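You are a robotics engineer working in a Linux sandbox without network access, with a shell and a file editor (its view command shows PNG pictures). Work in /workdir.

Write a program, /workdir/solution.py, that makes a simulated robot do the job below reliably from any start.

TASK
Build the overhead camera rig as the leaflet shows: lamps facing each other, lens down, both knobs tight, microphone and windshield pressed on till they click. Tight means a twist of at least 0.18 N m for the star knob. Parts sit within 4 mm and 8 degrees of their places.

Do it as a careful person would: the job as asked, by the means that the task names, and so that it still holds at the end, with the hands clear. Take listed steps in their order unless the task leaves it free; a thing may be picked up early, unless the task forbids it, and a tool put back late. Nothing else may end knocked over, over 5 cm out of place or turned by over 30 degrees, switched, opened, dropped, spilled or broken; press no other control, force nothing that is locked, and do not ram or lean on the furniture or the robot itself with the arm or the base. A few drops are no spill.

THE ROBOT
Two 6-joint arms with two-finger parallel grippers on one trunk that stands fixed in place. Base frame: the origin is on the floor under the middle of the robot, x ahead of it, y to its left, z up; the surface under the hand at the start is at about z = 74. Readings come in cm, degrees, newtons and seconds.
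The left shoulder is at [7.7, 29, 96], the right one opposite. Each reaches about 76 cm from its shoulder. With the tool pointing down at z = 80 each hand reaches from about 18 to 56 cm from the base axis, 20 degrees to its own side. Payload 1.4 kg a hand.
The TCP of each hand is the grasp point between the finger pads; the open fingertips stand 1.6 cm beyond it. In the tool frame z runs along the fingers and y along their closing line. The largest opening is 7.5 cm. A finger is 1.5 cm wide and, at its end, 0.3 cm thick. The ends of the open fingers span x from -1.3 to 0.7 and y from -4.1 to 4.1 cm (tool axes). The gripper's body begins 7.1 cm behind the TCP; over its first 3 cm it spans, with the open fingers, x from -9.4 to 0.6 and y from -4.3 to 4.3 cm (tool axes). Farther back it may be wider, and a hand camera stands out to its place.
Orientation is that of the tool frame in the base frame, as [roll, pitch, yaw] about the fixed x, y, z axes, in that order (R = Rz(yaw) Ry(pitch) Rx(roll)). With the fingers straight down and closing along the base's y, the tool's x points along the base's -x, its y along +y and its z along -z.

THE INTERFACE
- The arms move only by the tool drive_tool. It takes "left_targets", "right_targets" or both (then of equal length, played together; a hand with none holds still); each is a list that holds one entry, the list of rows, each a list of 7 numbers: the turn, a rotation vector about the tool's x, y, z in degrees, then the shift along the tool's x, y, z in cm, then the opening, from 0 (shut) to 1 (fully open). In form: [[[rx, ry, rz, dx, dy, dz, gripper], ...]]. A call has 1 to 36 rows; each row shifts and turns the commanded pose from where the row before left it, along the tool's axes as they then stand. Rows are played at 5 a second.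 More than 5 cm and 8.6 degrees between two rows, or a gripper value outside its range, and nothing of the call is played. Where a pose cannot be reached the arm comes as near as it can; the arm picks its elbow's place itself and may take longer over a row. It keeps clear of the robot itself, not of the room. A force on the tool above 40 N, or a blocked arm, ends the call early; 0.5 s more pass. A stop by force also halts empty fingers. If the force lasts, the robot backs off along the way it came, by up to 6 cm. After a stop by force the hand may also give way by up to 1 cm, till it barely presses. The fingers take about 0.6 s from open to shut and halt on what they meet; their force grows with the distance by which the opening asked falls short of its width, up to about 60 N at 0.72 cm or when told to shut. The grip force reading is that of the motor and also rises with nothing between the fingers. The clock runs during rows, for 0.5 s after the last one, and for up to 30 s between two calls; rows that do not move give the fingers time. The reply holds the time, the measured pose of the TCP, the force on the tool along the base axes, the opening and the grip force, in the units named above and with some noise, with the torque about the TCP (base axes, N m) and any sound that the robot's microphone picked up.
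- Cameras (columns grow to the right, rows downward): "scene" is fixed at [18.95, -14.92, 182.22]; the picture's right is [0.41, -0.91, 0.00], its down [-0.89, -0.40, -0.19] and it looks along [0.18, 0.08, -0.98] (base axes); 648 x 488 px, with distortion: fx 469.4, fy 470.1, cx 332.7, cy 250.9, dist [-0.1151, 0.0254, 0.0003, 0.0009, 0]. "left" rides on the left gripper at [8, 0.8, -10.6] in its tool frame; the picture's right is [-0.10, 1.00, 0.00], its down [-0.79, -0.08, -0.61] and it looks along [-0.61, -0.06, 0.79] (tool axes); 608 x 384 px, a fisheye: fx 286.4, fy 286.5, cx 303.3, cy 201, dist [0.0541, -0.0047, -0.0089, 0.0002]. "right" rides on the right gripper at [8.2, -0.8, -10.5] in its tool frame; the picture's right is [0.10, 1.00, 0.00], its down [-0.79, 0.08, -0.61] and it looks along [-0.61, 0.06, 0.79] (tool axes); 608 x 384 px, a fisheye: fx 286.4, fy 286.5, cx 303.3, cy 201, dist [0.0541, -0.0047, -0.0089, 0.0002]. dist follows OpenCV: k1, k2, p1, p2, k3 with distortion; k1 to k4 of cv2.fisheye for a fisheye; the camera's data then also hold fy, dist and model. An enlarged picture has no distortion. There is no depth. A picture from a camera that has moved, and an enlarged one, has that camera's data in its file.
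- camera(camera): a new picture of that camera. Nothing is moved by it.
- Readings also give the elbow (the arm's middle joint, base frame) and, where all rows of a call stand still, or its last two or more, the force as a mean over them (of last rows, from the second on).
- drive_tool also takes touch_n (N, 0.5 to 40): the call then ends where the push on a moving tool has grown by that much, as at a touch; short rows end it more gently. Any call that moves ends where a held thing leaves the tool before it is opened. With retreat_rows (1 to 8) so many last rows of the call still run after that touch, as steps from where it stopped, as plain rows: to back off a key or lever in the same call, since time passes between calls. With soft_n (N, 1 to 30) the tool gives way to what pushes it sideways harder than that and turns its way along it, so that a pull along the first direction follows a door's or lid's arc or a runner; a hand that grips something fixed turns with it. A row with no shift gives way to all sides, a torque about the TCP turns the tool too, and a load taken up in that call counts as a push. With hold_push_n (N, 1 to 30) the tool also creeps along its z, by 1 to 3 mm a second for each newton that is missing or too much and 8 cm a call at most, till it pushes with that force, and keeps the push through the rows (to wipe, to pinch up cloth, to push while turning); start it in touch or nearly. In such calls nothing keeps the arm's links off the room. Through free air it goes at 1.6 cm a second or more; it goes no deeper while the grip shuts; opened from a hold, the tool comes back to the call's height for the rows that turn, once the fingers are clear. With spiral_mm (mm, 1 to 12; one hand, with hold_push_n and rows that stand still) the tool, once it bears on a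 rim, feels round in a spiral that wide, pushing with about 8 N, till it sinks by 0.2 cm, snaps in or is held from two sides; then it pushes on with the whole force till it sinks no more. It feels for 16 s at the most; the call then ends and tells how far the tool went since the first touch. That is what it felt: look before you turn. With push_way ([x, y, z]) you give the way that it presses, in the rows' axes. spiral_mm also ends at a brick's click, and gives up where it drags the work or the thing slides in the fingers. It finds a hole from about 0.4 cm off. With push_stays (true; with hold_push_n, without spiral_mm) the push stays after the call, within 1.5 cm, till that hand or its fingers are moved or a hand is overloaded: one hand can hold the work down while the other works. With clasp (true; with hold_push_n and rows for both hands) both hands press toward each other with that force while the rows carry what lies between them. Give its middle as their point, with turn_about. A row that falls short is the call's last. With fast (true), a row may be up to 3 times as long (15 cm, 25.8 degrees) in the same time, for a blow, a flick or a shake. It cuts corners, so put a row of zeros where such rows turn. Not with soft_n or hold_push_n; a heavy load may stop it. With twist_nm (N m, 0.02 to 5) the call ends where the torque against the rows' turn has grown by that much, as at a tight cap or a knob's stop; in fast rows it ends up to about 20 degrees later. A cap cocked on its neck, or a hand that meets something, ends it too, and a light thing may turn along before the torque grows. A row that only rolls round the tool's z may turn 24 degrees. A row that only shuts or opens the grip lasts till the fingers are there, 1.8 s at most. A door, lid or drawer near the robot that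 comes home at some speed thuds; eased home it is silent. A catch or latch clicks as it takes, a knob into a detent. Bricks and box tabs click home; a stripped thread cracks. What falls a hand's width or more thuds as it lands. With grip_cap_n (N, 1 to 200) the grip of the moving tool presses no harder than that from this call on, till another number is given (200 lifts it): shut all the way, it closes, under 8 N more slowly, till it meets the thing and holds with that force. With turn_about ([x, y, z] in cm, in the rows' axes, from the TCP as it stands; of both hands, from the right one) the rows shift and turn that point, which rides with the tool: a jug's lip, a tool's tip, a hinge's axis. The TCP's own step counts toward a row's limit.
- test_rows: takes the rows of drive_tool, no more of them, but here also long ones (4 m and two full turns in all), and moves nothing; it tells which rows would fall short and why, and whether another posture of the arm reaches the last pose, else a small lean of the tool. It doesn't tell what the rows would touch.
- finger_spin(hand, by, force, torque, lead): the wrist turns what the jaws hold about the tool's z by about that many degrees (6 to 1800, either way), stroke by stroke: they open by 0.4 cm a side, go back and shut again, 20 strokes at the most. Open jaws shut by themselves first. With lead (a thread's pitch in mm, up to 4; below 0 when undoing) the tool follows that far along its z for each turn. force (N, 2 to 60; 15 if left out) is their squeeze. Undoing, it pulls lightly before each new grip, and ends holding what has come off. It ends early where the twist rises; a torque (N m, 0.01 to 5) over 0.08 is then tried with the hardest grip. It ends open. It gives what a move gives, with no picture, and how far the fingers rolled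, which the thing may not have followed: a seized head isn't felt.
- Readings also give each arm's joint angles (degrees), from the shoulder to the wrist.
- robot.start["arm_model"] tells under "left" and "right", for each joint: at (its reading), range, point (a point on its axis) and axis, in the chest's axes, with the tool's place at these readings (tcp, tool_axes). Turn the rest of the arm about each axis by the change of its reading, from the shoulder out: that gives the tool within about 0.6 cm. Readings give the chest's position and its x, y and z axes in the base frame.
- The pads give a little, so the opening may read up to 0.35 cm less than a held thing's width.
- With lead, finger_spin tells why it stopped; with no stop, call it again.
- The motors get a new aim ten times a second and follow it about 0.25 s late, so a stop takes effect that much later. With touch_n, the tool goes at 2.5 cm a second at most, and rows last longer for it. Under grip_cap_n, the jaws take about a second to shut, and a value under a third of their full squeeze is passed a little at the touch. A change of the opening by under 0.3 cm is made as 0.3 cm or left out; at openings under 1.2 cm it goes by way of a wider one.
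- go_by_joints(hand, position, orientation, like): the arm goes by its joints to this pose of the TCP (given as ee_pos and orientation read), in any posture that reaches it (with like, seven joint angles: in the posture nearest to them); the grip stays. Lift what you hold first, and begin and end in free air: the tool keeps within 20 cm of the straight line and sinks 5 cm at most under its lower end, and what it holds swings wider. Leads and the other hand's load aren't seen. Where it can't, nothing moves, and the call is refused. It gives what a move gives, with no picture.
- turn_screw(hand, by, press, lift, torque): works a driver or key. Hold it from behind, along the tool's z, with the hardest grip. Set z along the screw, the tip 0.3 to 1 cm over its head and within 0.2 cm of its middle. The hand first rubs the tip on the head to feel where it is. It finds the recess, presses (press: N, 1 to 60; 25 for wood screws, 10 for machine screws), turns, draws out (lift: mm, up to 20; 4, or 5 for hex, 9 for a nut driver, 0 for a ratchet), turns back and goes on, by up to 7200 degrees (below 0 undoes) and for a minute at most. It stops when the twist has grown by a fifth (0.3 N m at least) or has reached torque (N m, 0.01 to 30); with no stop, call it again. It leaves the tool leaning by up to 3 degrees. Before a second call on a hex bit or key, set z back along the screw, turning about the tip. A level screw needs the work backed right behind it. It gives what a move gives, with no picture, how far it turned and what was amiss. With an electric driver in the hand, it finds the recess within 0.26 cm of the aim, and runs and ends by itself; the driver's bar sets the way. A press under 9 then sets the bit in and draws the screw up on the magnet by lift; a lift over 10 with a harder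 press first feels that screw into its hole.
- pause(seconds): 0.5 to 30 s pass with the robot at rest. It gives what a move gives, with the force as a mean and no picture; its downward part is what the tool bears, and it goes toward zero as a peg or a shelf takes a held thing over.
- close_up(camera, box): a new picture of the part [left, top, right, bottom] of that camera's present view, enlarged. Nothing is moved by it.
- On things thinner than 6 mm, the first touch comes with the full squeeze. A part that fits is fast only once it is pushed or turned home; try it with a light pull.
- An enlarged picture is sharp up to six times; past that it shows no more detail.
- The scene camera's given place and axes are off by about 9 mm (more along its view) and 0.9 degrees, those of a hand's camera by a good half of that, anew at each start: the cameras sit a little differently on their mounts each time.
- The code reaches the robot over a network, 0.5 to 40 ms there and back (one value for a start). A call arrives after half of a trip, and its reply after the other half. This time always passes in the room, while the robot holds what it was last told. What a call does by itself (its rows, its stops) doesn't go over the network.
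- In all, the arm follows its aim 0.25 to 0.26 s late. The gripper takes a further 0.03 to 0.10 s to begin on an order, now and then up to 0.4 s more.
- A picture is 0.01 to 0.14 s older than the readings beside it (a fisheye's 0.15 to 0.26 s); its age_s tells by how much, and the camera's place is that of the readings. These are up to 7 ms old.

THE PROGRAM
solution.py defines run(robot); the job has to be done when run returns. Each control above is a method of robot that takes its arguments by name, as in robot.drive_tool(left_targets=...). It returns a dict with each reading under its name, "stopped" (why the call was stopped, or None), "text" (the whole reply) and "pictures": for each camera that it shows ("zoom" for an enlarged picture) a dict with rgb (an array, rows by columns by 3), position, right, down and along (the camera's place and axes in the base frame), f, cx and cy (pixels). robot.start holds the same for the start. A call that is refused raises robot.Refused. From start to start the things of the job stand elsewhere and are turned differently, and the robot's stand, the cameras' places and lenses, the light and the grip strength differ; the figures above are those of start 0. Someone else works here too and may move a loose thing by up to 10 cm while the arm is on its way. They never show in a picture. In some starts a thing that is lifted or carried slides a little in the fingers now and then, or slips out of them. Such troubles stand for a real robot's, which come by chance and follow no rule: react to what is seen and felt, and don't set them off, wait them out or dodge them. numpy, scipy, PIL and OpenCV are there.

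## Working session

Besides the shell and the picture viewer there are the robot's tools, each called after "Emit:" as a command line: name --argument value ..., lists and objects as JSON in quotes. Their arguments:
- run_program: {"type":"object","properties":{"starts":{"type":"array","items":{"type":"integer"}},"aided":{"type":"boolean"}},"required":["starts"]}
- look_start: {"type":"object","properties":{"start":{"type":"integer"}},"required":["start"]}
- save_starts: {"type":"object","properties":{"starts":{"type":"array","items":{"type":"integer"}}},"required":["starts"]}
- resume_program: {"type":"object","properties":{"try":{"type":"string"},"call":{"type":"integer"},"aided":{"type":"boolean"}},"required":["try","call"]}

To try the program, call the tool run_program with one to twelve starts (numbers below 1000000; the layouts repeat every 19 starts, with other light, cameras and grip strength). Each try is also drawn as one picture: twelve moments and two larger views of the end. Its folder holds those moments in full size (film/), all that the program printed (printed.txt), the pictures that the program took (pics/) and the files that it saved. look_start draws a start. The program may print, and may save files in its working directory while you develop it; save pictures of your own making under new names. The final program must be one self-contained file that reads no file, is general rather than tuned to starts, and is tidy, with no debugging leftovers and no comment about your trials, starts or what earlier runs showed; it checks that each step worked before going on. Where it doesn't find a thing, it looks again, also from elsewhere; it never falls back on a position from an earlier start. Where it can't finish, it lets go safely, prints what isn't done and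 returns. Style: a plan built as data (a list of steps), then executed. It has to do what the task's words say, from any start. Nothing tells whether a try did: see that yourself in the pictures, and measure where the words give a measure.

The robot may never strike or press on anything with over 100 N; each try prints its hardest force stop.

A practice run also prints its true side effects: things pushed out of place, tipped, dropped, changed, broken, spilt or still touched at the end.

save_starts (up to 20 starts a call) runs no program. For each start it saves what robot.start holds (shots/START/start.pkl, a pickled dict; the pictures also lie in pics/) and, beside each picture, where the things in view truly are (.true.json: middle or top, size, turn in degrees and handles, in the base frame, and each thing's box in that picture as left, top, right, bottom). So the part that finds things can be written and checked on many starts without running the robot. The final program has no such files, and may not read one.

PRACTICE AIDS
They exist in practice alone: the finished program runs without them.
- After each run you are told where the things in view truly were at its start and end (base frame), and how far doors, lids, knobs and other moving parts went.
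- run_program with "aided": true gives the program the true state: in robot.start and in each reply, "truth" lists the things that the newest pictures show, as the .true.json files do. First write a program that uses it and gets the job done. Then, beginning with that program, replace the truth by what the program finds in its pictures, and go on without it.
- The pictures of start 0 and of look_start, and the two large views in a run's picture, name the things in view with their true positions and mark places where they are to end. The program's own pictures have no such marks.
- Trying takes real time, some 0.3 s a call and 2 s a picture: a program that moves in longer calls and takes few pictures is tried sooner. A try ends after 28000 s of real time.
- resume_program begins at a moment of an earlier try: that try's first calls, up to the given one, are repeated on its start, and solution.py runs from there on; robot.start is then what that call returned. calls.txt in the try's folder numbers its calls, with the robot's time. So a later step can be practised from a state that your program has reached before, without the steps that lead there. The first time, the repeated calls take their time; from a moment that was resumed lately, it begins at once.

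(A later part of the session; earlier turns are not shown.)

```bash
cd /workdir && cat dev/src/a_geom.py dev/src/b_parts.py
```

```text
"""Builds the overhead camera rig of the leaflet with two arms.

The hands' cameras survey the table and calibrate the arms against the rig's base. For each step
of PLAN the part is found, a grasp is chosen that suits both its present and its final place (by
way of the table if none does), and the part is lined up by sight, seated by feel and inspected.
Lengths are in cm, angles in degrees, forces in N. A pose is a 4 x 4 matrix.
"""
from contextlib import contextmanager, nullcontext, suppress
from copy import copy
from dataclasses import dataclass, replace
from functools import cached_property
from itertools import chain, compress, product

import cv2
import numpy as np
from scipy import linalg, ndimage
from scipy.spatial import ConvexHull
from scipy.spatial.transform import Rotation

TABLE = 74.0
UP = np.array([0.0, 0.0, 1.0])


class Mishap(Exception):
    """Something did not go as planned; the step is tried again."""


# ---------------------------------------------------------------------------------- geometry

def pose(position=(0, 0, 0), rotation=None):
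    position = np.asarray(position, float)
    T = np.tile(np.eye(4), position.shape[:-1] + (1, 1))
    T[..., :3, 3] = position
    if rotation is not None:
        T[..., :3, :3] = rotation
    return T


def at(x=0, y=0, z=0):
    return pose(np.stack(np.broadcast_arrays(x, y, z), -1))


def turn(axis, angle):
    angle = np.radians(angle)
    T = np.tile(np.eye(4), np.shape(angle) + (1, 1))
    i, j = (axis + 1) % 3, (axis + 2) % 3
    T[..., i, i] = T[..., j, j] = np.cos(angle)
    T[..., j, i] = np.sin(angle)
    T[..., i, j] = -np.sin(angle)
    return T


def rx(angle):
    return turn(0, angle)


def ry(angle):
    return turn(1, angle)


def rz(angle):
    return turn(2, angle)


def inv(T):
    R = np.swapaxes(T[..., :3, :3], -1, -2)
    return pose(-(R @ T[..., :3, 3:])[..., 0], R)


def apply(T, points):
    """Points given in the frame T (or in each of many frames), in T's parent frame."""
    points = np.asarray(points, float)
    shift = T[..., :3, 3] if points.ndim == 1 else T[..., None, :3, 3]
    return points @ np.swapaxes(T[..., :3, :3], -1, -2) + shift


def delta(A, B):
    """The shift and the rotation vector that lead from A to B, in A's axes."""
    D = inv(A) @ B
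    return np.concatenate([D[..., :3, 3], Rotation.from_matrix(D[..., :3, :3]).as_rotvec(degrees=True)], -1)


def motion(d):
    """The pose that a shift and a rotation vector lead to."""
    d = np.array(d, float)
    return pose(d[..., :3], Rotation.from_rotvec(d[..., 3:], degrees=True).as_matrix())


def length(v):
    return np.linalg.norm(v, axis=-1)


def unit(v):
    return v / (length(v)[..., None] + 1e-12)


def angle_between(a, b):
    return np.degrees(np.arccos(np.clip((unit(a) * unit(b)).sum(-1), -1, 1)))


def nearest_pose(poses, T):
    return poses[length(delta(poses, T)).argmin()]


def combine(A, B):
    """Every pose of A followed by every pose of B."""
    return (np.reshape(A, (-1, 1, 4, 4)) @ np.reshape(B, (1, -1, 4, 4))).reshape(-1, 4, 4)


def grid(*axes):
    return np.stack(np.meshgrid(*axes, indexing='ij'), -1).astype(float)


# ------------------------------------------------------------------------------------ shapes

COLOURS = {
    'table': (135, 175, 148), 'plate': (78, 78, 80), 'black': (38, 38, 38), 'pink': (225, 150, 135),
    'red': (160, 45, 42), 'yellow': (185, 150, 25), 'white': (150, 160, 150), 'wood': (175, 135, 80),
    'brass': (170, 135, 45), 'grey': (105, 103, 105), 'blue': (45, 85, 175), 'orange': (205, 115, 35),
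    'led': (130, 120, 70), 'screen': None, 'steel': None, 'hole': None}
MATERIALS = list(COLOURS)


def box(x, y, z, rounding=0):
    """The corners of a box; x and y are either widths or ranges."""
    x, y = [(-a / 2, a / 2) if np.isscalar(a) else a for a in (x, y)]
    corners = grid(x, y, z).reshape(-1, 3)
    if not rounding:
        return corners
    outward = np.sign(corners - corners.mean(0))[:, None]
    octant = unit(np.array([[1, 0, 0], [0, 1, 0], [0, 0, 1], [7, 4, 0], [4, 7, 0], [7, 0, 4],
                            [4, 0, 7], [0, 7, 4], [0, 4, 7], [1, 1, 1]]))
    return (corners[:, None] + rounding * outward * (octant - 1)).reshape(-1, 3)


def lathe(*profile, sides=24):
    """A solid of revolution about z, from pairs of radius and height."""
    return apply(rz((np.arange(sides) + .5) * 360 / sides), [[r, 0, z] for r, z in profile]).reshape(-1, 3)


def walls(outer, inner, z):
    (X, Y), (x, y) = np.divide(outer, 2), np.divide(inner, 2)
    return [box((-X, -x), (-Y, Y), z), box((x, X), (-Y, Y), z), box((-X, X), (y, Y), z), box((-X, X), (-Y, -y), z)]


def twice(solids, x=0, y=0):
    """The solids moved by x and y, and their mirror images (across x, unless y is given)."""
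    mirror = [1, -1, 1] if y else [-1, 1, 1]
    return [(s + [x, y, 0]) * m for s in solids for m in (1, mirror)]


class Shape:
    """A union of convex solids, given as lists of corner points under the names of their materials."""

    def __init__(self, **solids):
        pieces = [(points, name) for name, group in solids.items() for points in group]
        self.solids = [points for points, _ in pieces]
        self.material = np.array([MATERIALS.index(name) for _, name in pieces])
        self.corners = np.vstack(self.solids)
        edges, normals, planes, offset = [], [], [], 0
        for points in self.solids:
            hull = ConvexHull(points)
            faces = hull.equations
            planes.append(faces[np.unique(faces.round(4) + 0.0, axis=0, return_index=True)[1]])
            for i, neighbours in enumerate(hull.neighbors):
                for k, j in enumerate(neighbours):
                    if j > i and faces[i, :3] @ faces[j, :3] < .9999:
                        edges.append(np.delete(hull.simplices[i], k) + offset)
                        normals.append(faces[[i, j], :3])
            offset += len(points)
        self.edges, self.normals, self.planes = np.array(edges), np.array(normals), np.vstack(planes)
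        self.crease = (self.normals[:, 0] * self.normals[:, 1]).sum(1) < .77
        self.owner = np.repeat(np.arange(len(planes)), [len(p) for p in planes])
        self.first = np.searchsorted(self.owner, np.arange(len(planes)))
        self.low, self.high = self.corners.min(0), self.corners.max(0)
        self.middle = (self.low + self.high) / 2
        self.radius = length(self.corners - self.middle).max()
        self.bounds = box(*zip(self.low, self.high))
        self.blocks = []
        for points in self.solids:
            middle, half = (points.max(0) + points.min(0)) / 2, np.ptp(points, axis=0) / 2
            reach = length((points - middle)[:, :2]).max()
            self.blocks.append((middle, half, reach if np.pi * reach ** 2 < 4 * half[0] * half[1] else 0))

    def cast(self, origin, rays):
        """Distance, face normal and material where each ray first meets the shape."""
        slope = rays @ self.planes[:, :3].T
        t = -(self.planes[:, :3] @ origin + self.planes[:, 3]) / np.where(slope == 0, 1e-12, slope)
        entering = np.where(slope < 0, t, -1e9)
        near = np.maximum.reduceat(entering, self.first, axis=1)
        far = np.minimum.reduceat(np.where(slope >= 0, t, 1e9), self.first, axis=1)
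        near = np.where((near < far) & (near > 0), near, np.inf)
        solid = near.argmin(1)
        face = np.where(self.owner == solid[:, None], entering, -np.inf).argmax(1)
        return near.min(1), self.planes[face, :3], self.material[solid]

    def outside(self, points):
        """How far the points lie outside the nearest solid's faces; negative within."""
        heights = points @ self.planes[:, :3].T + self.planes[:, 3]
        return np.maximum.reduceat(heights, self.first, axis=-1).min(-1)

    def distance(self, points):
        """The points' signed distance from the boxes and cylinders that enclose the solids."""
        nearest = np.inf
        for middle, half, radius in self.blocks:
            d = np.abs(points - middle) - half
            if radius:
                d = np.stack([length((points - middle)[..., :2]) - radius, d[..., 2]], -1)
            nearest = np.minimum(nearest, length(np.maximum(d, 0)) + np.minimum(d.max(-1), 0))
        return nearest

    def resting(self, T):
        """The pose T, shifted so that the shape stands on the plane z = 0 with its middle over the origin."""
        return at(*-apply(T, self.middle)[:2], -apply(T, self.corners)[:, 2].min()) @ T

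    def outline(self):
        """Small balls (x, y, z, radius) along the edges of the shape's bounding box."""
        axes = [np.linspace(a, b, int((b - a) / 1.5) + 2) for a, b in zip(self.low + .1, self.high - .1)]
        points = grid(*axes).reshape(-1, 3)
        on_edge = (np.abs(points - self.middle) > self.high - self.middle - .11).sum(1) > 1
        return np.c_[points[on_edge], np.full(on_edge.sum(), .1)]


class Frame:
    """A pose relative to a parent frame (or to the robot's base), with or without a shape."""

    def __init__(self, T, parent=None, shape=None):
        self.T, self.parent, self.shape = T, parent, shape

    @property
    def world(self):
        return self.T if self.parent is None else self.parent.world @ self.T

    def rides_on(self, frame):
        return self is frame or (self.parent is not None and self.parent.rides_on(frame))

    def attach(self, parent):
        self.T = self.world if parent is None else inv(parent.world) @ self.world
        self.parent = parent


class Span(Frame):
    """A level frame midway between two others, with its x from the first to the second."""

    def __init__(self, first, second):
        super().__init__(np.eye(4))
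        self.ends = first, second

    @property
    def world(self):
        a, b = [end.world[:3, 3] for end in self.ends]
        return pose((a + b) / 2) @ rz(np.degrees(np.arctan2(*(b - a)[1::-1])))


# ------------------------------------------------------------------------------------- parts

FINGERTIP = np.array([[.6, 0, 1.6], [-.75, 0, 1.6]])     # its corners, in the tool's frame


def pinch(spot, width, closing, cost=0.0, above=-99.0, below=99.0, within=99.0):
    """Grasps of a spot from all around one closing line ('x', '-x', 'y', '-y' or 'z' of the part).

    The fingertips stay `above` and `below` given heights, and `within` a distance past the spot
    sideways, where a table may be. Gives each tool pose with its width and cost."""
    line = {'x': rz(90), '-x': rz(-90), 'y': rz(0), '-y': rz(180), 'z': rx(90)}[closing]
    grasps = []
    for tilt in (180,) if closing == 'z' else range(0, 360, 5):
        T = ry(tilt) @ at(z=-.4)
        tips = apply(T, FINGERTIP)
        way = np.sign(T[0, 2].round(3))
        back = max(0, (way * tips[:, 0]).max() - within)
        lowest, highest = spot[2] + np.sort(tips[:, 2])
        up = max(0, above - lowest) if T[2, 2] < .2 else min(0, below - highest)
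        grasps.append((pose(spot) @ line @ at(-way * back, 0, up) @ T, width, cost))
    return grasps


@dataclass(eq=False)
class Kind:
    """A sort of thing. Its frame has z up as it is built in, and its origin in the middle of its foot."""
    name: str
    shape: Shape
    colours: list        # the colour classes by which it is found
    folds: int           # its symmetry about z
    rests: list          # the ways it can lie on the table, the usual one first
    grasps: list = ()
    squeeze: float = 60
    depth: float = 0     # how far it sinks from first meeting its seat
    lead: float = .2     # and how far till it is sure to be in
    push: float = 8
    clicks: bool = False
    mouths: tuple = (0,)    # where along its x it meets its seat
    corner: tuple = ()      # for a close fit with no lead-in: a corner of the face that enters first

    def __post_init__(self):
        self.symmetries = rz(np.arange(self.folds) * 360 / self.folds)
        self.round = self.folds > 6
        self.rests = [self.shape.resting(R) for R in self.rests]

    def period(self, rest):
        """The least turn on the table after which it looks the same."""
        return 360 / self.folds if abs(rest[2, 2]) > .99 else 360

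    @cached_property
    def holds(self):
        """The grasps in which the pads, and only they, touch the part: tool poses, widths and costs."""
        pad = grid(np.arange(.6, -8, -.2), [1], np.arange(1.6, -6, -.2)).reshape(-1, 3)
        pad = pad[pad[:, 0] > np.interp(pad[:, 2], [-5.6, -4.3, -1.6, 1.6], [-9.4, -6.3, -3.2, -.75])]
        palm = np.array(PALM_BALLS)
        holds = []
        for T, width, cost in self.grasps:
            gaps = np.array([self.shape.outside(apply(T, pad * [1, side * width / 2, 1])) for side in (1, -1)])
            patch = pad[(gaps.max(0) < .12) & (pad[:, 2] > -2)]
            if len(patch) > 1 and gaps.min() > -.07 and (self.shape.distance(apply(T, palm[:, :3])) > palm[:, 3]).all():
                holds.append((T, width, cost + .5 / length(patch.std(0)) + 15 * (len(patch) < 6)))
        return tuple(map(np.array, zip(*holds)))


def star():
    """The knob's six lobes, as three crossed slabs and a round core."""
    lobe = [apply(rz([a, -a]), [r, 0, z]) for r, a in [(1.66, 3), (1.59, 9), (1.51, 15), (1.3, 30)] for z in (.7, 1.8)]
    slabs = [apply(rz([a, a + 180]), np.vstack(lobe)).reshape(-1, 3) for a in (30, 90, 150)]
    return slabs + [lathe((1.365, .7), (1.365, 1.8))]


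UPRIGHT, INVERTED = rz(0), rx(180)
MAT = 1.66      # the height of the mat on the rig's base

BASE = Kind('base', Shape(
    plate=[box(17, 32, (0, 1.65), .2)],
    pink=[box((-5.86, 4.72), 17.04, (1, MAT))],
    black=twice(walls((3.16, 3.16), (2.08, 2.08), (1.65, 5.4)), 1.94, 13),
    steel=twice([lathe((.85, 1.65), (.85, 2.55), (.58, 3), sides=4)], -5.5, 12),
    brass=[lathe((.35, 1.65), (.35, 2), (.22, 2.4), sides=16) + [6.75, -7, 0]]), ['pink'], 1, [UPRIGHT])

POST_BLOCK = Kind('post block', Shape(
    wood=[box(11.6, 5.6, (0, .56))] + twice(walls((4, 4), (2.36, 2.36), (.56, 2.76)), 3.3)), ['wood'], 2, [UPRIGHT])

FILTER_BLOCK = Kind('filter block', Shape(
    wood=[box(12.4, 4.4, (0, .56))] + twice(walls((5.6, 1.76), (4.45, .45), (.56, 2.18)), 3.3)), ['wood', 'blue'], 2, [UPRIGHT])

MICROPHONE = Kind('microphone', Shape(
    black=[lathe((1.4, 0), (1.4, 1)), lathe((1, 1), (.7, 1.3)), lathe((.7, 1), (.7, 3.4))],
    brass=[lathe((1.03, 3.4), (1.03, 3.8))],
    grey=[lathe((.7, 3.8), (.7, 5.7), (.48, 6))]), ['black', 'pale', 'wood'], 36, [ry(97), UPRIGHT],
    pinch((0, 0, 4.9), 1.4, 'y', above=3.95, within=.55) + pinch((0, 0, 2.3), 1.4, 'y', within=.8)
    + pinch((0, 0, .6), 2.8, 'y', above=.2, within=1.1) + pinch((0, 0, 3.6), 2.06, 'y', 1, within=.7),
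    depth=.75, push=30, clicks=True)

WINDSHIELD = Kind('windshield', Shape(
    yellow=[lathe((1.32, 0), (1.5, .3), (1.5, 2.63), (1.22, 3.34), (.61, 3.75), (.1, 3.8))],
    hole=[lathe((.76, -.01), (.76, .1))]), ['yellow'], 36, [ry(90), UPRIGHT],
    pinch((0, 0, 1.6), 3, 'y', within=1.1) + pinch((0, 0, 1.9), 3.7, 'z', 3), depth=2.2, push=30, clicks=True)

LAMP = Kind('lamp', Shape(
    black=[box(3.4, 3.4, (0, 1.9), .06), box(5, (-1.3, .6), (3.8, 8), .15), box(5, (.6, 1.35), (3.7, 4.1))]
    + twice([box((2.17, 2.5), (.6, 1.35), (4.1, 7.9)), box((1.78, 2.17), (1.04, 1.35), (4.1, 7.62))]),
    steel=[lathe((.5, 1.9), (.5, 3.8), sides=12)],
    led=[box(4.3, (.5, .62), (4.2, 7.7))]), ['black', 'wood'], 1, [UPRIGHT, rx(84), rx(-87), ry(96), ry(-96), INVERTED],
    [g for sign in ('', '-') for g in pinch((0, -.1, 6.3), 5, sign + 'x', .3, within=1)
     + pinch((0, -.1, 5.2), 5, sign + 'x', within=1)
     + pinch((0, -.35, 7.4), 1.9, sign + 'y', .7, above=6.8) + pinch((0, 0, 1), 3.4, sign + 'y', 1, above=.3)
     + pinch((0, 0, 1), 3.4, sign + 'x', 1, above=.3)], depth=1.35, push=12)

BLUE_FILTER, ORANGE_FILTER = [Kind(
    colour + ' filter', Shape(**{colour: [box(4.2, .3, (0, 5.8))]}), [like], 2, [rx(90)],
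    pinch((0, 0, 5), .3, 'y', above=4.25) + pinch((0, 0, 5), 4.2, 'x', 4, above=4.25)
    + pinch((0, 0, 5), 4.2, 'x', 15, above=4.25, within=.05),
    squeeze=30, depth=3.9, lead=.65, push=17) for colour, like in (('blue', 'blue'), ('orange', 'wood'))]

POST = Kind('post', Shape(
    steel=[np.vstack([box(2, 2, (.45, 15)), box(1.3, 1.3, (0, 0))]),
           lathe((.3, 15), (.3, 16.6), (.18, 16.8), sides=12)]), ['pale'], 4, [ry(90)],
    [g for z in (7.5, 10, 12, 13.8) for g in pinch((0, 0, z), 2, 'y', 2 / (15 - z), within=.8)], depth=3.75, push=10)

BAR = Kind('cross bar', Shape(
    steel=walls((7.05, 5.5), (4.8, 3.6), (0, 1)) + twice([box((3.5, 14.6), 2.55, (0, 1))]),
    hole=twice([lathe((.38, .9), (.38, 1.005), sides=16)], 13)), ['pale'], 2, [UPRIGHT],
    [g for x in (0, 2, -2) for g in pinch((x, 0, .5), 5.5, 'y', .6 * abs(x), above=.15)]
    + [g for x in (5.5, -5.5) for g in pinch((x, 0, .5), 2.55, 'y', 5, above=.15)]
    + [g for y in (2, -2) for g in pinch((0, y, .5), 7.05, 'x', 11, above=.15)], depth=1.8, mouths=(-13, 13))

KNOB = Kind('star knob', Shape(
    black=[lathe((.9, 0), (.9, .7))] + star()), ['black'], 6, [UPRIGHT, INVERTED, rx(90)],
    pinch((0, 0, 1.2), 3.3, 'y', 0, .35, 1.6) + pinch((0, 0, 1.2), 3, 'x', 30, .35, 1.6, 1.1), depth=.85, push=5)

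CRADLE = Kind('cradle', Shape(
    red=walls((6.7, 4.9), (6, 4.22), (1.4, 2.4)) + walls((6.7, 4.9), (2.74, 2.74), (1, 1.4))
    + walls((4.6, 3.4), (2.74, 2.74), (0, 1))), ['red'], 2, [UPRIGHT, INVERTED, rx(90), ry(90)],
    pinch((0, 0, 1.8), 4.9, 'y', 0, 1.35, 2.15) + pinch((0, 0, 1.8), 6.7, 'x', 1.5, 1.35, 2.15),
    depth=1, push=5, corner=(2.3, 1.7, 0))

CAMERA = Kind('camera', Shape(
    white=[box(5.8, 4, (1, 3.79), .4)], screen=[box(4.4, 3, (3.6, 3.8))],
    black=[lathe((1.2, 0), (1.2, 1))]), ['pale', 'black'], 2, [UPRIGHT, INVERTED, rx(90), ry(90)],
    pinch((0, 0, 2.8), 4, 'y', 0, 2.4, 3.4) + pinch((0, 0, 2.8), 5.8, 'x', .3, 2.4, 3.4),
    depth=1, push=5, corner=(2.9, 2, 1))


# What is to be found, the more striking things first, and the blocks in whose slots some of them stand.
INVENTORY = [POST_BLOCK, POST, POST, FILTER_BLOCK, BLUE_FILTER, ORANGE_FILTER, CRADLE, WINDSHIELD, BAR, LAMP, LAMP,
             CAMERA, MICROPHONE, KNOB, KNOB]
BLOCK_OF = {POST: POST_BLOCK, BLUE_FILTER: FILTER_BLOCK, ORANGE_FILTER: FILTER_BLOCK}
SLOTS = at([-3.3, 3.3], 0, .6)


class Thing(Frame):
    """A thing on the table or in the rig. Its stance gives the covariance with which it may lie off its pose."""

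    def __init__(self, kind, T, parent=None, stance=None):
        super().__init__(T, parent, kind.shape)
        self.kind, self.stance = kind, stance
        self.rivals = []        # other poses that a closer look may yet bear out
        self.origins = []       # where it has lain on the table
        self.entered = False    # whether it stands straight in its seat's mouth, or deeper
        self.turned = 0         # how far it has been screwed on

    @property
    def middle(self):
        return apply(self.world, self.shape.middle)

    @property
    def region(self):
        return self.middle + 1.2 * (apply(self.world, self.shape.bounds) - self.middle)

    @property
    def flat(self):
        """Whether it lies so low that the fingertips have to touch the table to take it."""
        return np.ptp(self.region[:, 2]) < .8

    def variants(self):
        """Its pose, and other ways in which it could lie on the same spot."""
        spot, radius = at(*self.middle[:2], apply(self.world, self.shape.corners)[:, 2].min()), self.shape.radius
        poses = spot @ rz(np.array([0, -45, 45, -90, 90]) / radius) @ inv(spot) @ self.world
        if radius > 6:
            return list(combine(poses, at([0, -1.5, 1.5, 0, 0], [0, 0, 0, -.8, .8])))
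        return [*poses, *[spot @ rz(yaw) @ R for R in self.kind.rests for yaw in np.arange(0, self.kind.period(R), 30)]]
```

```bash
cd /workdir && cat dev/src/f_plan.py dev/src/g_robot.py
```

```text
# ---------------------------------------------------------------------------------- planning

PEDESTAL = Shape(black=[box((-10, 16.5), 96, (78, 86.3))] + twice([lathe((6.5, 86), (6.5, 101), sides=8)], 6, 30))
CELLS = np.arange(0, 100.0), np.arange(-85, 85.0), np.arange(0, 50.0) + TABLE
APPROACH = 4.5      # the hand comes in and leaves along its fingers from at least this far
SPARE = 1.8         # the fingers open this much wider than a part to take it
RELEASE = 1.0       # and this much to let it go
LIFT = 3.0          # a part is lifted straight up at least this far
HOVER = 0.8         # and lined up this far above its seat's mouth
STOPOVER_COST = 1.5
MARGIN = 2.5        # on its way an arm keeps this far from everything
SWEEP = np.array([.7, .7, .55, .45, .35, .2])   # about how far the hand sweeps per degree of each joint


def apart(balls, bulk):
    """Roughly, the least distance between each set of balls and an arm's bulk."""
    radii = balls[..., 3].reshape(-1, balls.shape[-2]).max(0, initial=0)
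    balls = balls[..., (radii > 1.5) | (np.arange(len(radii)) % 5 == 0), :][..., None, :]
    return (length(balls[..., :3] - bulk[:, :3]) - balls[..., 3] - bulk[:, 3]).min((-1, -2))


class Scene:
    """All that the arms have to keep clear of."""

    def __init__(self, arms):
        self.arms, self.things = arms, []
        self.shunned = []       # tool poses at which the present step has failed
        self.clutter = grid(*CELLS)[..., 2] - TABLE - 17
        self.free_table = np.zeros(self.clutter.shape[:2], bool)

    def furnish(self, height, bare):
        """Takes in the clutter's heights and the bare table, both given on the floor plan."""
        cells = np.moveaxis((grid(*CELLS[:2]) - [axis[0] for axis in FLOOR_PLAN]) / CELL, -1, 0)
        height = ndimage.map_coordinates(ndimage.maximum_filter(height, 2), cells, order=0, mode='nearest')
        self.clutter = ndimage.distance_transform_edt(CELLS[2] - TABLE >= height[..., None]) - .5
        self.free_table = ndimage.map_coordinates(bare, cells, order=0)

    def distance(self, points, ignore=(), within=5.0):
        """The distance from points to the nearest fixed or loose thing, where it is less than `within`."""
        cell = (points - [axis[0] for axis in CELLS]).T
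        nearest = ndimage.map_coordinates(self.clutter, cell, order=1, mode='nearest')
        shapes = [(t.world, t.shape) for t in self.things if not any(t.rides_on(other) for other in ignore)]
        for T, shape in shapes + [(np.eye(4), PEDESTAL)]:
            corners = apply(T, shape.bounds)
            low, high = corners.min(0), corners.max(0)
            near = True
            for axis in range(3):
                near = near & (np.abs(points[:, axis] - (low + high)[axis] / 2) < (high - low)[axis] / 2 + within)
            if near.any():
                nearest[near] = np.minimum(nearest[near], shape.distance(apply(inv(T), points[near])))
        return nearest

    def other(self, arm):
        return self.arms[self.arms[0] is arm]

    def clearance(self, arm, q, gap, ignore=(), load=None, other_arm=True):
        """The least distance between the arm and anything else, for each set of joint angles (3 cm at most)."""
        balls = arm.balls(q, gap, load)
        points, radii = balls[..., :3].reshape(-1, 3), balls[..., 3].ravel()
        nearest = np.minimum(self.distance(points, [*ignore, arm.tool], radii + 3), points[:, 2] - TABLE) - radii
        nearest = nearest.reshape(balls.shape[:-1]).min(-1)
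        if load is not None:
            nearest = np.minimum(nearest, arm.room_for(load, q))
        return np.minimum(nearest, np.minimum(apart(balls, self.other(arm).bulk()) - 2.5, 3) if other_arm else 3)

    def rate(self, arm, T, gap, ways, ignore):
        """The cost of working at each tool pose in T; infinite where it can't be done.

        `ways` lead from T to further poses that have to be free as well. The other arm will make room."""
        lean = angle_between(T[:, :3, 2], -UP)
        slant = np.abs(90 - angle_between(T[:, :3, 1], UP))
        cost = np.where((lean < 100) & (slant < 16), lean / 60 + slant / 6, np.inf)
        gap = np.minimum(np.broadcast_to(gap, cost.shape), FULL_GAP)
        room, clear = np.full(len(T), 90.0), np.full(len(T), 3.0)
        stations = [T] + [way(T) for way in ways]

        def room_at(poses, gaps):
            return self.clearance(arm, arm.solve(poses), gaps, ignore, other_arm=False)

        for poses in stations:
            live = np.isfinite(cost)
            room[live] = np.minimum(room[live], arm.slack(arm.solve(poses[live])))
            cost[room < 2] = np.inf
        for poses in stations:
            live = np.flatnonzero(np.isfinite(cost))
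            for some in np.array_split(live, len(live) // 1500 + 1) if len(live) else ():
                clear[some] = np.minimum(clear[some], room_at(poses[some], gap[some]))
            cost[clear < .08] = np.inf
        for failed in self.shunned:
            cost += 6 * (length(delta(failed, T) / [15, 15, 15, 25, 25, 25]) < 1)
        return cost + 8 / np.maximum(room, 1) + .3 / np.maximum(clear, .01)


def backed(distance):
    return lambda T: T @ at(z=-distance)


def raised(height):
    return lambda T: at(z=height) @ T


def standoff(shape, holds, gap):
    """How far the open hand has to back off from each hold of a shape to be well clear of it."""
    distances = APPROACH + 1.5 * np.arange(5)
    balls = finger_balls(np.minimum(gap, FULL_GAP))
    clear = [(shape.distance(apply(backed(d)(holds), balls[..., :3])) - balls[..., 3]).min(-1) > 1.2 for d in distances[:-1]]
    return distances[np.argmax(clear + [np.ones_like(clear[0])], axis=0)]


def ways_out(shape, holds, gap, count):
    """The ways by which `count` tool poses, which repeat these holds of a shape, are reached and left."""
    distance = np.resize(standoff(shape, holds, gap), count)
    return [backed(distance / 2), backed(distance)]


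def swung(axis, angle):
    """Turns poses about the z axis of the frame `axis`."""
    return lambda T: axis @ rz(angle) @ inv(axis) @ T


@dataclass
class Options:
    """For each hold of a part: what it costs one arm at one place, and the tool's pose for it."""
    cost: np.ndarray
    tool: np.ndarray


def rate_holds(scene, arm, thing, poses, ways, spare, chosen=slice(None), extra=0.0):
    """Rates the (chosen) holds of a thing at the best of several like poses, which may cost extra."""
    G, width, _ = [a[chosen] for a in thing.kind.holds]
    T = combine(poses, G)
    ways = ways + ways_out(thing.shape, G, width + spare, len(T))
    cost = scene.rate(arm, T, np.tile(width, len(poses)) + spare, ways, [thing]).reshape(len(poses), -1)
    cost += np.reshape(extra, (-1, 1))
    return Options(cost.min(0), T.reshape(len(poses), -1, 4, 4)[cost.argmin(0), np.arange(len(G))])


def rate_picks(scene, arm, thing, askew=0, spare=SPARE):
    """Rates the holds of a thing where it lies. Each number `askew` adds other ways to put the hand a little off them."""
    limits = (.2, .2, .4, 3, 3, 11 * spare) if thing.parent is None else (0, 0, .2, 5, 5, 5)
    offsets = np.random.default_rng(askew).uniform((-1, -1, 0, -1, -1, -1), 1, (20 if askew else 0, 6)) * limits
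    if thing.flat:
        offsets[:, 2:5] = 0
    offsets, middle = np.vstack([np.zeros(6), offsets]), pose(thing.middle)
    poses = combine(middle @ motion(offsets) @ inv(middle), thing.world @ thing.kind.symmetries)
    extra = np.repeat(length(offsets * (5, 5, 5, .3, .3, .25)), thing.kind.folds) + 2 * (spare < SPARE)
    return rate_holds(scene, arm, thing, poses, [raised(LIFT)], spare, extra=extra)


def seat_poses(kind, seat):
    return seat @ (rz(np.arange(0, 360, 15)) if kind is KNOB else kind.symmetries)


def seat_ways(kind, seat):
    """Where else the hand has to get with a part at its seat: above it, and round with a knob."""
    return [raised(kind.depth + HOVER)] + [swung(seat, -a) for a in (30, 60) if kind is KNOB]


def rate_seats(scene, arm, thing, seat):
    return rate_holds(scene, arm, thing, seat_poses(thing.kind, seat), seat_ways(thing.kind, seat), RELEASE)


def free_spots(scene, thing, count=9):
    """Places on the table or on the rig's mat with room for a thing, spread over where the arms work well."""
    rig = next(t for t in scene.things if t.kind is BASE)
    spots = grid(np.arange(22, 56, 2), np.arange(-48, 49, 2), [TABLE]).reshape(-1, 3)
    spots = np.vstack([spots, apply(rig.world, [-.6, 0, MAT])])
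    size = thing.shape.radius
    ring = apply(rz(np.arange(0, 360, 30)), [size + 1.5, 0, 0])
    cells = np.round((spots[:, None] + ring)[..., :2] - [CELLS[0][0], CELLS[1][0]]).astype(int)
    on_table = scene.free_table[cells[..., 0], cells[..., 1]].all(1)
    room = scene.distance(spots + .8 * UP, [thing], 12) - size
    room[-1] = scene.distance(spots[-1:] + 2 * UP, [thing, rig], 12)[0] - size if size < 4.5 else 0
    from_arm = np.hypot(spots[:, 0] - 6, np.abs(spots[:, 1]) - 30)
    merit = np.where(on_table & (room > 2), np.minimum(room, 7) - np.abs(from_arm - 35) / 4, -np.inf)
    chosen = []
    while len(chosen) < count and np.isfinite(merit.max()):
        chosen.append(spots[merit.argmax()])
        merit[length(spots - chosen[-1]) < 9] = -np.inf
    return chosen


def stopovers(scene, thing, rests=None):
    """Poses in which a thing can be set down to be taken anew; unless told otherwise, upright or as it usually lies."""
    kind = thing.kind
    if rests is None:
        rests = [R for R in kind.rests if R is kind.rests[0] or R[2, 2] > .99]
    return [pose(spot) @ rz(yaw) @ thing.shape.resting(R) for spot in free_spots(scene, thing)
            for R in rests for yaw in np.arange(0, kind.period(R), 30)]


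def shortlist(cost, count=24):
    """The indices of a spread of the cheaper finite costs."""
    order = np.argsort(cost)[:np.isfinite(cost).sum()]
    return order[np.unique((np.linspace(0, 1, count) ** 2 * (len(order) - 1)).astype(int))] if len(order) else order


def cheapest_at(scene, thing, poses, costs, spare):
    """For each pose of a thing: the least of the given costs per arm and hold plus the cost of using it there."""
    best = np.full(len(poses), np.inf), [None] * len(poses)
    for arm, cost in costs.items():
        chosen = shortlist(cost)
        if not len(chosen) or not len(poses):
            continue
        G, width, _ = [a[chosen] for a in thing.kind.holds]
        turns = thing.kind.symmetries[::3 if thing.kind.round else 1]
        T = combine(combine(poses, turns), G)
        ways = [raised(LIFT), ways_out(thing.shape, G, width + spare, len(T))[1]]
        total = scene.rate(arm, T, np.resize(width, len(T)) + spare, ways, [thing])
        total = total.reshape(len(poses), len(turns), -1).min(1) + cost[chosen]
        for i in np.flatnonzero(total.min(1) < best[0]):
            best[0][i], best[1][i] = total[i].min(), (arm, chosen[total[i].argmin()])
    return best


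@dataclass
class Leg:
    """One carry: the arm, its hold of the part, where it takes it, and a stopover unless it ends in the seat."""
    cost: float
    arm: Arm = None
    hold: np.ndarray = None
    width: float = 0
    gap: float = 0
    pick: np.ndarray = None
    stopover: np.ndarray = None


def plan_carry(scene, thing, seat, by_then=nullcontext, direct=True):
    """The first leg of the best way to bring a thing to its seat. `by_then` gives the scene for the last leg.

    A thing that lies too far from upright for that is turned part of the way, and left to tip over."""
    def leg(cost, arm, i, stopover=None):
        return Leg(cost, arm, G[i], width[i], width[i] + spare, picks[arm].tool[i], stopover)

    def by_way_of(poses):
        there, how = cheapest_at(scene, thing, poses, {arm: picks[arm].cost + hold_cost for arm in picks}, RELEASE)
        return [leg(cost + STOPOVER_COST, *way, T) for cost, way, T in zip(there, how, poses) if way]

    G, width, hold_cost = thing.kind.holds
    with by_then():
        seats = {arm: rate_seats(scene, arm, thing, seat).cost + hold_cost for arm in scene.arms}
    legs = [Leg(np.inf)]
    for askew, spare in enumerate(SPARE * np.array([1, 1, .5, 1, 1, .5, 1, 1, 2, 2.5, 2, 2.5])):
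        picks = {arm: rate_picks(scene, arm, thing, askew, spare) for arm in scene.arms}
        for arm in scene.arms if direct else ():
            total = picks[arm].cost + seats[arm]
            legs.append(leg(total.min(), arm, total.argmin()))
        least = min(p.cost.min() for p in picks.values()) + min(c.min() for c in seats.values())
        if least + STOPOVER_COST + 2 < min(each.cost for each in legs):
            firsts = by_way_of(stopovers(scene, thing))
            with by_then():
                onward = cheapest_at(scene, thing, [first.stopover for first in firsts], seats, SPARE)[0]
            legs += [replace(first, cost=first.cost + cost) for first, cost in zip(firsts, onward)]
            if not firsts and thing.world[2, 2] < .5:
                tilts = [a for a in (30, 55, 100, 110) if a < angle_between(thing.world[:3, 2], UP) - 30]
                tilted = by_way_of(stopovers(scene, thing, [turn(axis, way * a) for axis in (0, 1) for way in (1, -1) for a in tilts]))
                legs += [replace(first, cost=first.cost + 12 - 12 * first.stopover[2, 2]) for first in tilted]
        best = min(legs, key=lambda each: each.cost)
        if best.cost < least + 12 + 5 * askew:
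            break
    return best


def plan_path(scene, arm, goal):
    """Joint angles to pass through on the way to `goal`, and the distance that the arm keeps from things on it.

    Free ways are grown out of both ends till two can be joined. The longer that takes, the closer they may pass."""
    ends, random = np.array([arm.q, goal]), np.random.default_rng(0)
    room = scene.clearance(arm, ends, arm.gap, load=arm.held)

    def headway(starts, stops):
        """Which share of each straight way is free."""
        counts = (length((stops - starts) * SWEEP) / min(margin, 1.2)).astype(int) + 2
        shares, leg = np.concatenate([np.linspace(0, 1, n) for n in counts]), np.repeat(np.arange(len(counts)), counts)
        q = stops[leg] - (stops - starts)[leg] * (1 - shares[:, None])
        needed = np.minimum((room - .15 + length((q[:, None] - ends) * SWEEP) / 6).min(1), margin)
        free = scene.clearance(arm, q, arm.gap, load=arm.held) >= needed
        return np.minimum.reduceat(np.where(free, 1, shares - 1 / (counts[leg] - 1)), counts.cumsum() - counts)

    def grown(ways):
        """Further ways that go on from the outermost ones: up and back along the fingers, later also at random."""
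        tips = np.array([way[-1] for way in ways])
        rarity = (length((tips[:, None] - tips) * SWEEP) < 4).sum(1) ** -2.0
        chosen = random.choice(len(ways), 50, p=rarity / rarity.sum())
        plain = random.random(50) < 1 / (1 + generation)
        up, back = plain * random.random((2, 50)) ** 2
        jolts = motion(random.normal(size=(50, 6)) * [4, 4, 4, 10, 10, 10] * ~plain[:, None])
        tips = tips[chosen]
        aims = arm.solve(raised(20 * up)(backed(10 * back)(arm.correction @ arm.true_pose(tips) @ jolts)))
        steps = (aims - tips) * headway(tips, aims).clip(0)[:, None]
        usable = (arm.slack(tips + steps) > 3) & (length(steps * SWEEP) > .8)
        return [np.vstack([ways[i], tip]) for i, tip in compress(zip(chosen, tips + steps), usable)]

    def shortened(route):
        if len(route) < 3:
            return list(route)
        return [route[0], *shortened(route[1 + np.flatnonzero(headway(route[0], route[1:]) == 1).max(initial=0):])]

    outward, inward = [ends[:1]], [ends[1:]]
    for generation, margin in enumerate([MARGIN] * 4 + [1.6] * 4 + [.9] * 8 if room[1] > -1 else []):
        pairs = np.unique(random.integers(0, [len(outward), len(inward)], (96, 2)), axis=0)
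        routes = [(np.vstack([outward[i], inward[j][::-1]]), outward[i][-1], inward[j][-1]) for i, j in pairs]
        routes.sort(key=lambda route: length(np.diff(route[0], axis=0) * SWEEP).sum())
        for first in range(0, len(routes), 12):
            some, starts, stops = zip(*routes[first:first + 12])
            for route in compress(some, headway(np.array(starts), np.array(stops)) == 1):
                return shortened(route), margin
        outward, inward = outward + grown(outward), inward + grown(inward)
        if generation > 1: note('   ways', len(outward), len(inward), np.ptp(arm.true_pose(np.array([w[-1] for w in inward]))[:, :3, 3], axis=0), level=4)  #dbg
    raise Mishap('there is no free way for the arm')


def plan_lookout(scene, arm, points, elsewhere):
    """Joint angles from which the arm's camera has a good view of some points, well away from the other arm."""
    other, spot = scene.other(arm), points.mean(0)
    q = np.random.default_rng(0).uniform([-35, -30, 50, -10, 50, -80], [70, 50, 135, 82, 130, 80], (30000, 6))
    q = np.vstack([arm.q, q])
    cameras = arm.camera_pose(q, arm.errors)
    off_centre = arm.lens.project(apply(inv(cameras), spot)) - arm.lens.centre + [0, 95]
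    sight = cameras[:, :3, 3] - spot
    merit = 30 / np.maximum(length(sight), 22) - length((q - arm.q) * SWEEP) / 250
    for viewer in [other] * int(length(other.tool.T[:3, 3] - spot) < 20) + [arm] * elsewhere:
        merit *= .3 + length(np.cross(unit(sight), unit(viewer.camera.world[:3, 3] - spot)))
    fitting = np.flatnonzero((np.abs(off_centre) < [160, 45]).all(1) & (cameras[:, 2, 3] > TABLE + 16))
    balls = arm.balls(q[fitting], arm.gap)
    low = (balls[..., 2] - balls[..., 3]).min(1) < TABLE + 11
    fitting = fitting[~low & (apart(balls, other.bulk()) > 7) & (arm.slack(q[fitting]) > 5)]
    fitting = fitting[np.argsort(-merit[fitting])[:600]]
    fitting = fitting[scene.clearance(arm, q[fitting], arm.gap) > 2.9]
    if not len(fitting):
        return None
    eyes = cameras[fitting, None, :3, 3]
    lines = points + np.linspace(.1, .95, 30)[:, None, None, None] * (eyes - points)
    blocked = (scene.distance(lines.reshape(-1, 3), [other.tool], 1) < 0).reshape(lines.shape[:-1]).any(0)
    blocked |= screened(eyes, points, np.vstack([other.balls(other.q, other.gap), other.screen()]))
    blocked |= ~arm.lens.shows(arm.lens.project(apply(inv(cameras[fitting]), points)), np.array([75, 10]))
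    merit = merit[fitting] * (1.05 - blocked.mean(1)) ** 2
    note('   lookout', arm.name, len(fitting), merit.max(), 1 - blocked.mean(1)[merit.argmax()], length(sight[fitting[merit.argmax()]]), level=2)  #dbg
    return q[fitting[merit.argmax()]]


# ------------------------------------------------------------------------------------- robot

class Driver:
    """Moves the arms and takes pictures."""

    def __init__(self, robot):
        self.robot = robot
        self.arms = [Arm(name, robot.start) for name in ('left', 'right')]
        self.scene = Scene(self.arms)
        self.clicks = 0

    def play(self, arm, aims, **options):
        """Gives the motors one aim after another, in rows. Tells why they were stopped, if they were."""
        rows, reached = [], [arm.aim]
        for aim in aims:
            step = delta(reached[-1], aim)
            for remaining in range(int(max(length(step[:3]) / 4.8, length(step[3:]) / 8.4)) + 1, 0, -1):
                step = delta(reached[-1], aim) / remaining
                shift, turning = step[:3].round(2), step[3:].round(1)
                reached.append(reached[-1] @ motion([*shift, *turning]))
                rows.append(np.r_[turning, shift, arm.opening].tolist())
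        for some in np.array_split(np.arange(len(rows)), (len(rows) + 35) // 36):
            reply = self.robot.drive_tool(**{arm.name + '_targets': [[rows[i] for i in some]]}, **options)
            arm.aim = reached[some[-1] + 1]
            self.clicks += reply['text'].count('snap')
            for each in self.arms:
                each.read(reply)
            if reply['stopped']:
                return reply['stopped']
        return None

    def follow(self, arm, angles, pace, **options):
        """Leads the motors' aim through a close series of joint angles, at most `pace` cm a row, and rests there."""
        angles = np.vstack([joints_for(arm.side, arm.aim), angles])
        poses = links(arm.side, angles)[-1]
        steps = delta(poses[:-1], poses[1:])
        rows = np.r_[0, np.cumsum(np.maximum(length(steps[:, :3]) / pace, length(steps[:, 3:]) / min(8, 3 * pace)))]
        stops = np.r_[np.linspace(0, rows[-1], int(rows[-1]) + 2)[1:], rows[-1], rows[-1]]
        angles = np.stack([np.interp(stops, rows, joint) for joint in angles.T], -1)
        return self.play(arm, links(arm.side, angles)[-1], **options)

    def glide(self, arm, angles, pace):
        """Moves through free air, with each joint's aim as far ahead as its friction needs."""
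        arm.feel_free()
        last = angles[-1] - angles[-20]
        if stopped := self.follow(arm, angles + np.where(np.abs(last) > FRICTION / 8, FRICTION * np.sign(last), arm.lead), pace):
            raise Mishap('the arm was stopped: ' + stopped)

    def travel(self, arm, goal):
        """Brings the arm to the joint angles `goal` by a free way."""
        for tolerance in (1, 1.5, 2, 3):
            miss = delta(arm.true_pose(goal), arm.true_pose(arm.q))
            if length(miss[:3]) < tolerance and length(miss[3:]) < 2.5 * tolerance:
                return
            arm.correct(arm.bent_pose())
            arm.located = False
            path, margin = plan_path(self.scene, arm, goal)
            if margin < MARGIN: note('   narrow path', len(path), margin)  #dbg
            self.glide(arm, np.vstack([np.linspace(a, b, 60) for a, b in zip(path, path[1:])]), 1.6 * margin)
            arm.feel_free()
        raise Mishap('the arm does not get there')

    def make_room(self, arm):
        """Moves the arm a little away from the other one, if they are close."""
        q = arm.q + np.vstack([np.zeros(6), np.random.default_rng(0).normal(size=(400, 6))]) * 2 / SWEEP
        room = [self.scene.clearance(arm, each, arm.gap, load=arm.held, other_arm=False) for each in (q, (q + arm.q) / 2)]
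        distance = apart(arm.balls(q, arm.gap, arm.held), self.scene.other(arm).bulk())
        gain = (distance - distance[0]) * (np.min(room, 0) > MARGIN) * (arm.slack(q) > 3)
        if distance[0] < 7 and gain.max() > 1:
            self.glide(arm, np.linspace(arm.q, q[gain.argmax()], 20), 2.5)

    def line(self, arm, T):
        """Joint angles along the straight line from the tool to the true pose T."""
        return arm.solve(arm.tool.T @ motion(np.linspace(0, 1, 20)[:, None] * delta(arm.tool.T, T)))

    def slide(self, arm, T, pace=1.0):
        arm.feel_free()
        self.glide(arm, self.line(arm, T), pace)

    def settle(self, arm, T, tolerance=.1, pace=1.0):
        """Slides to T, and makes up for what the soft joints leave over. On something just short of T, it comes to rest."""
        overrun = 0
        for _ in range(4):
            start = arm.tool.T[:3, 3]
            self.slide(arm, T, pace)
            arm.feel_free()
            miss = T[:3, 3] - arm.tool.T[:3, 3]
            overrun += miss
            note('      settle', miss * 10, length(delta(T, arm.tool.T)[3:]), arm.force, level=3)  #dbg
            if length(miss * [1, 1, .5]) < tolerance and length(delta(T, arm.tool.T)[3:]) < 10 * tolerance:
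                return
            if length(miss) > np.clip(3 * length(arm.tool.T[:3, 3] - start), .4, 1.7):
                self.slide(arm, pose(-overrun) @ arm.tool.T)
                arm.feel_free()
                note('      blocked', (T[:3, 3] - arm.tool.T[:3, 3]) * 10, arm.force)  #dbg
                break
        if length(miss) > .85:
            self.scene.shunned.append(T)
            raise Mishap('the hand has met something')

    def bear(self, arm, T, point, force):
        """The motors' aim with which the tool, held at the true pose T, exerts a force at a point."""
        q = arm.solve(T)
        return q + joint_torques(arm.side, q, point, force) * (1 / STIFFNESS + arm.errors[12:18])

    def press(self, arm, T, point, force):
        """Presses straight down. Aiming the tool lower instead would make the soft wrist shove sideways."""
        way = arm.solve(raised(-1)(T)) - arm.solve(T)
        aim = self.bear(arm, T, point, -force * UP) + np.where(np.abs(way) > .15, FRICTION * np.sign(way), arm.lead)
        return self.follow(arm, np.linspace(joints_for(arm.side, arm.aim), aim, 20), 1.2)

    def rub(self, arm, poses, point, forces, **options):
        """Takes the tool through a series of poses, one a row, while it exerts a force or a series of them."""
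        way = np.diff(arm.solve(poses), axis=0, prepend=[arm.q])
        aims = [self.bear(arm, T, point, force) for T, force in zip(poses, np.broadcast_to(forces, (len(poses), 3)))]
        aims = links(arm.side, aims + FRICTION * np.clip(way / .05, -1, 1))[-1]
        return self.play(arm, [*aims, aims[-1], aims[-1]], **options)

    def relax(self, arm):
        """Takes the strain off the arm where it stands. If the arm just goes along, it had none."""
        for _ in range(2):
            ahead = arm.strain / STIFFNESS
            if np.abs(ahead).max() > .5:
                q, T, s = arm.q, arm.tool.T, arm.strain / STIFFNESS + arm.lead  #dbg
                self.follow(arm, np.linspace(joints_for(arm.side, arm.aim), arm.solve(arm.tool.T), 20), 2.5)
                note('      relax', q, s, arm.q - q, arm.strain / STIFFNESS + arm.lead, arm.tool.T[:3, 3] - T[:3, 3], level=3)  #dbg
                if arm.strain / STIFFNESS @ ahead > .7 * ahead @ ahead:
                    arm.feel_free()

    def open_to(self, arm, gap):
        arm.opening = min(gap / FULL_GAP, 1.0)
        self.play(arm, [arm.aim])

    def shut(self, arm, force):
        arm.opening = 0.0
        self.play(arm, [arm.aim] * 3, grip_cap_n=force)

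    def look(self, arm, points=None):
        """A view from the arm's camera; a close one if there are points to be shown."""
        screen = self.scene.other(arm).screen()
        if points is None:
            return View(self.robot.camera(camera=arm.name)['pictures'][arm.name], arm, screen)
        pixels = arm.pixels(points)
        middle, half = (pixels.min(0) + pixels.max(0)) / 2, np.clip(np.ptp(pixels, axis=0).max() / 2, 45, 185)
        middle = np.clip(middle, half, arm.lens.size - half)
        region = np.r_[middle - half, middle + half].astype(int).tolist()
        return View(self.robot.close_up(camera=arm.name, box=region)['pictures']['zoom'], arm, screen)
```

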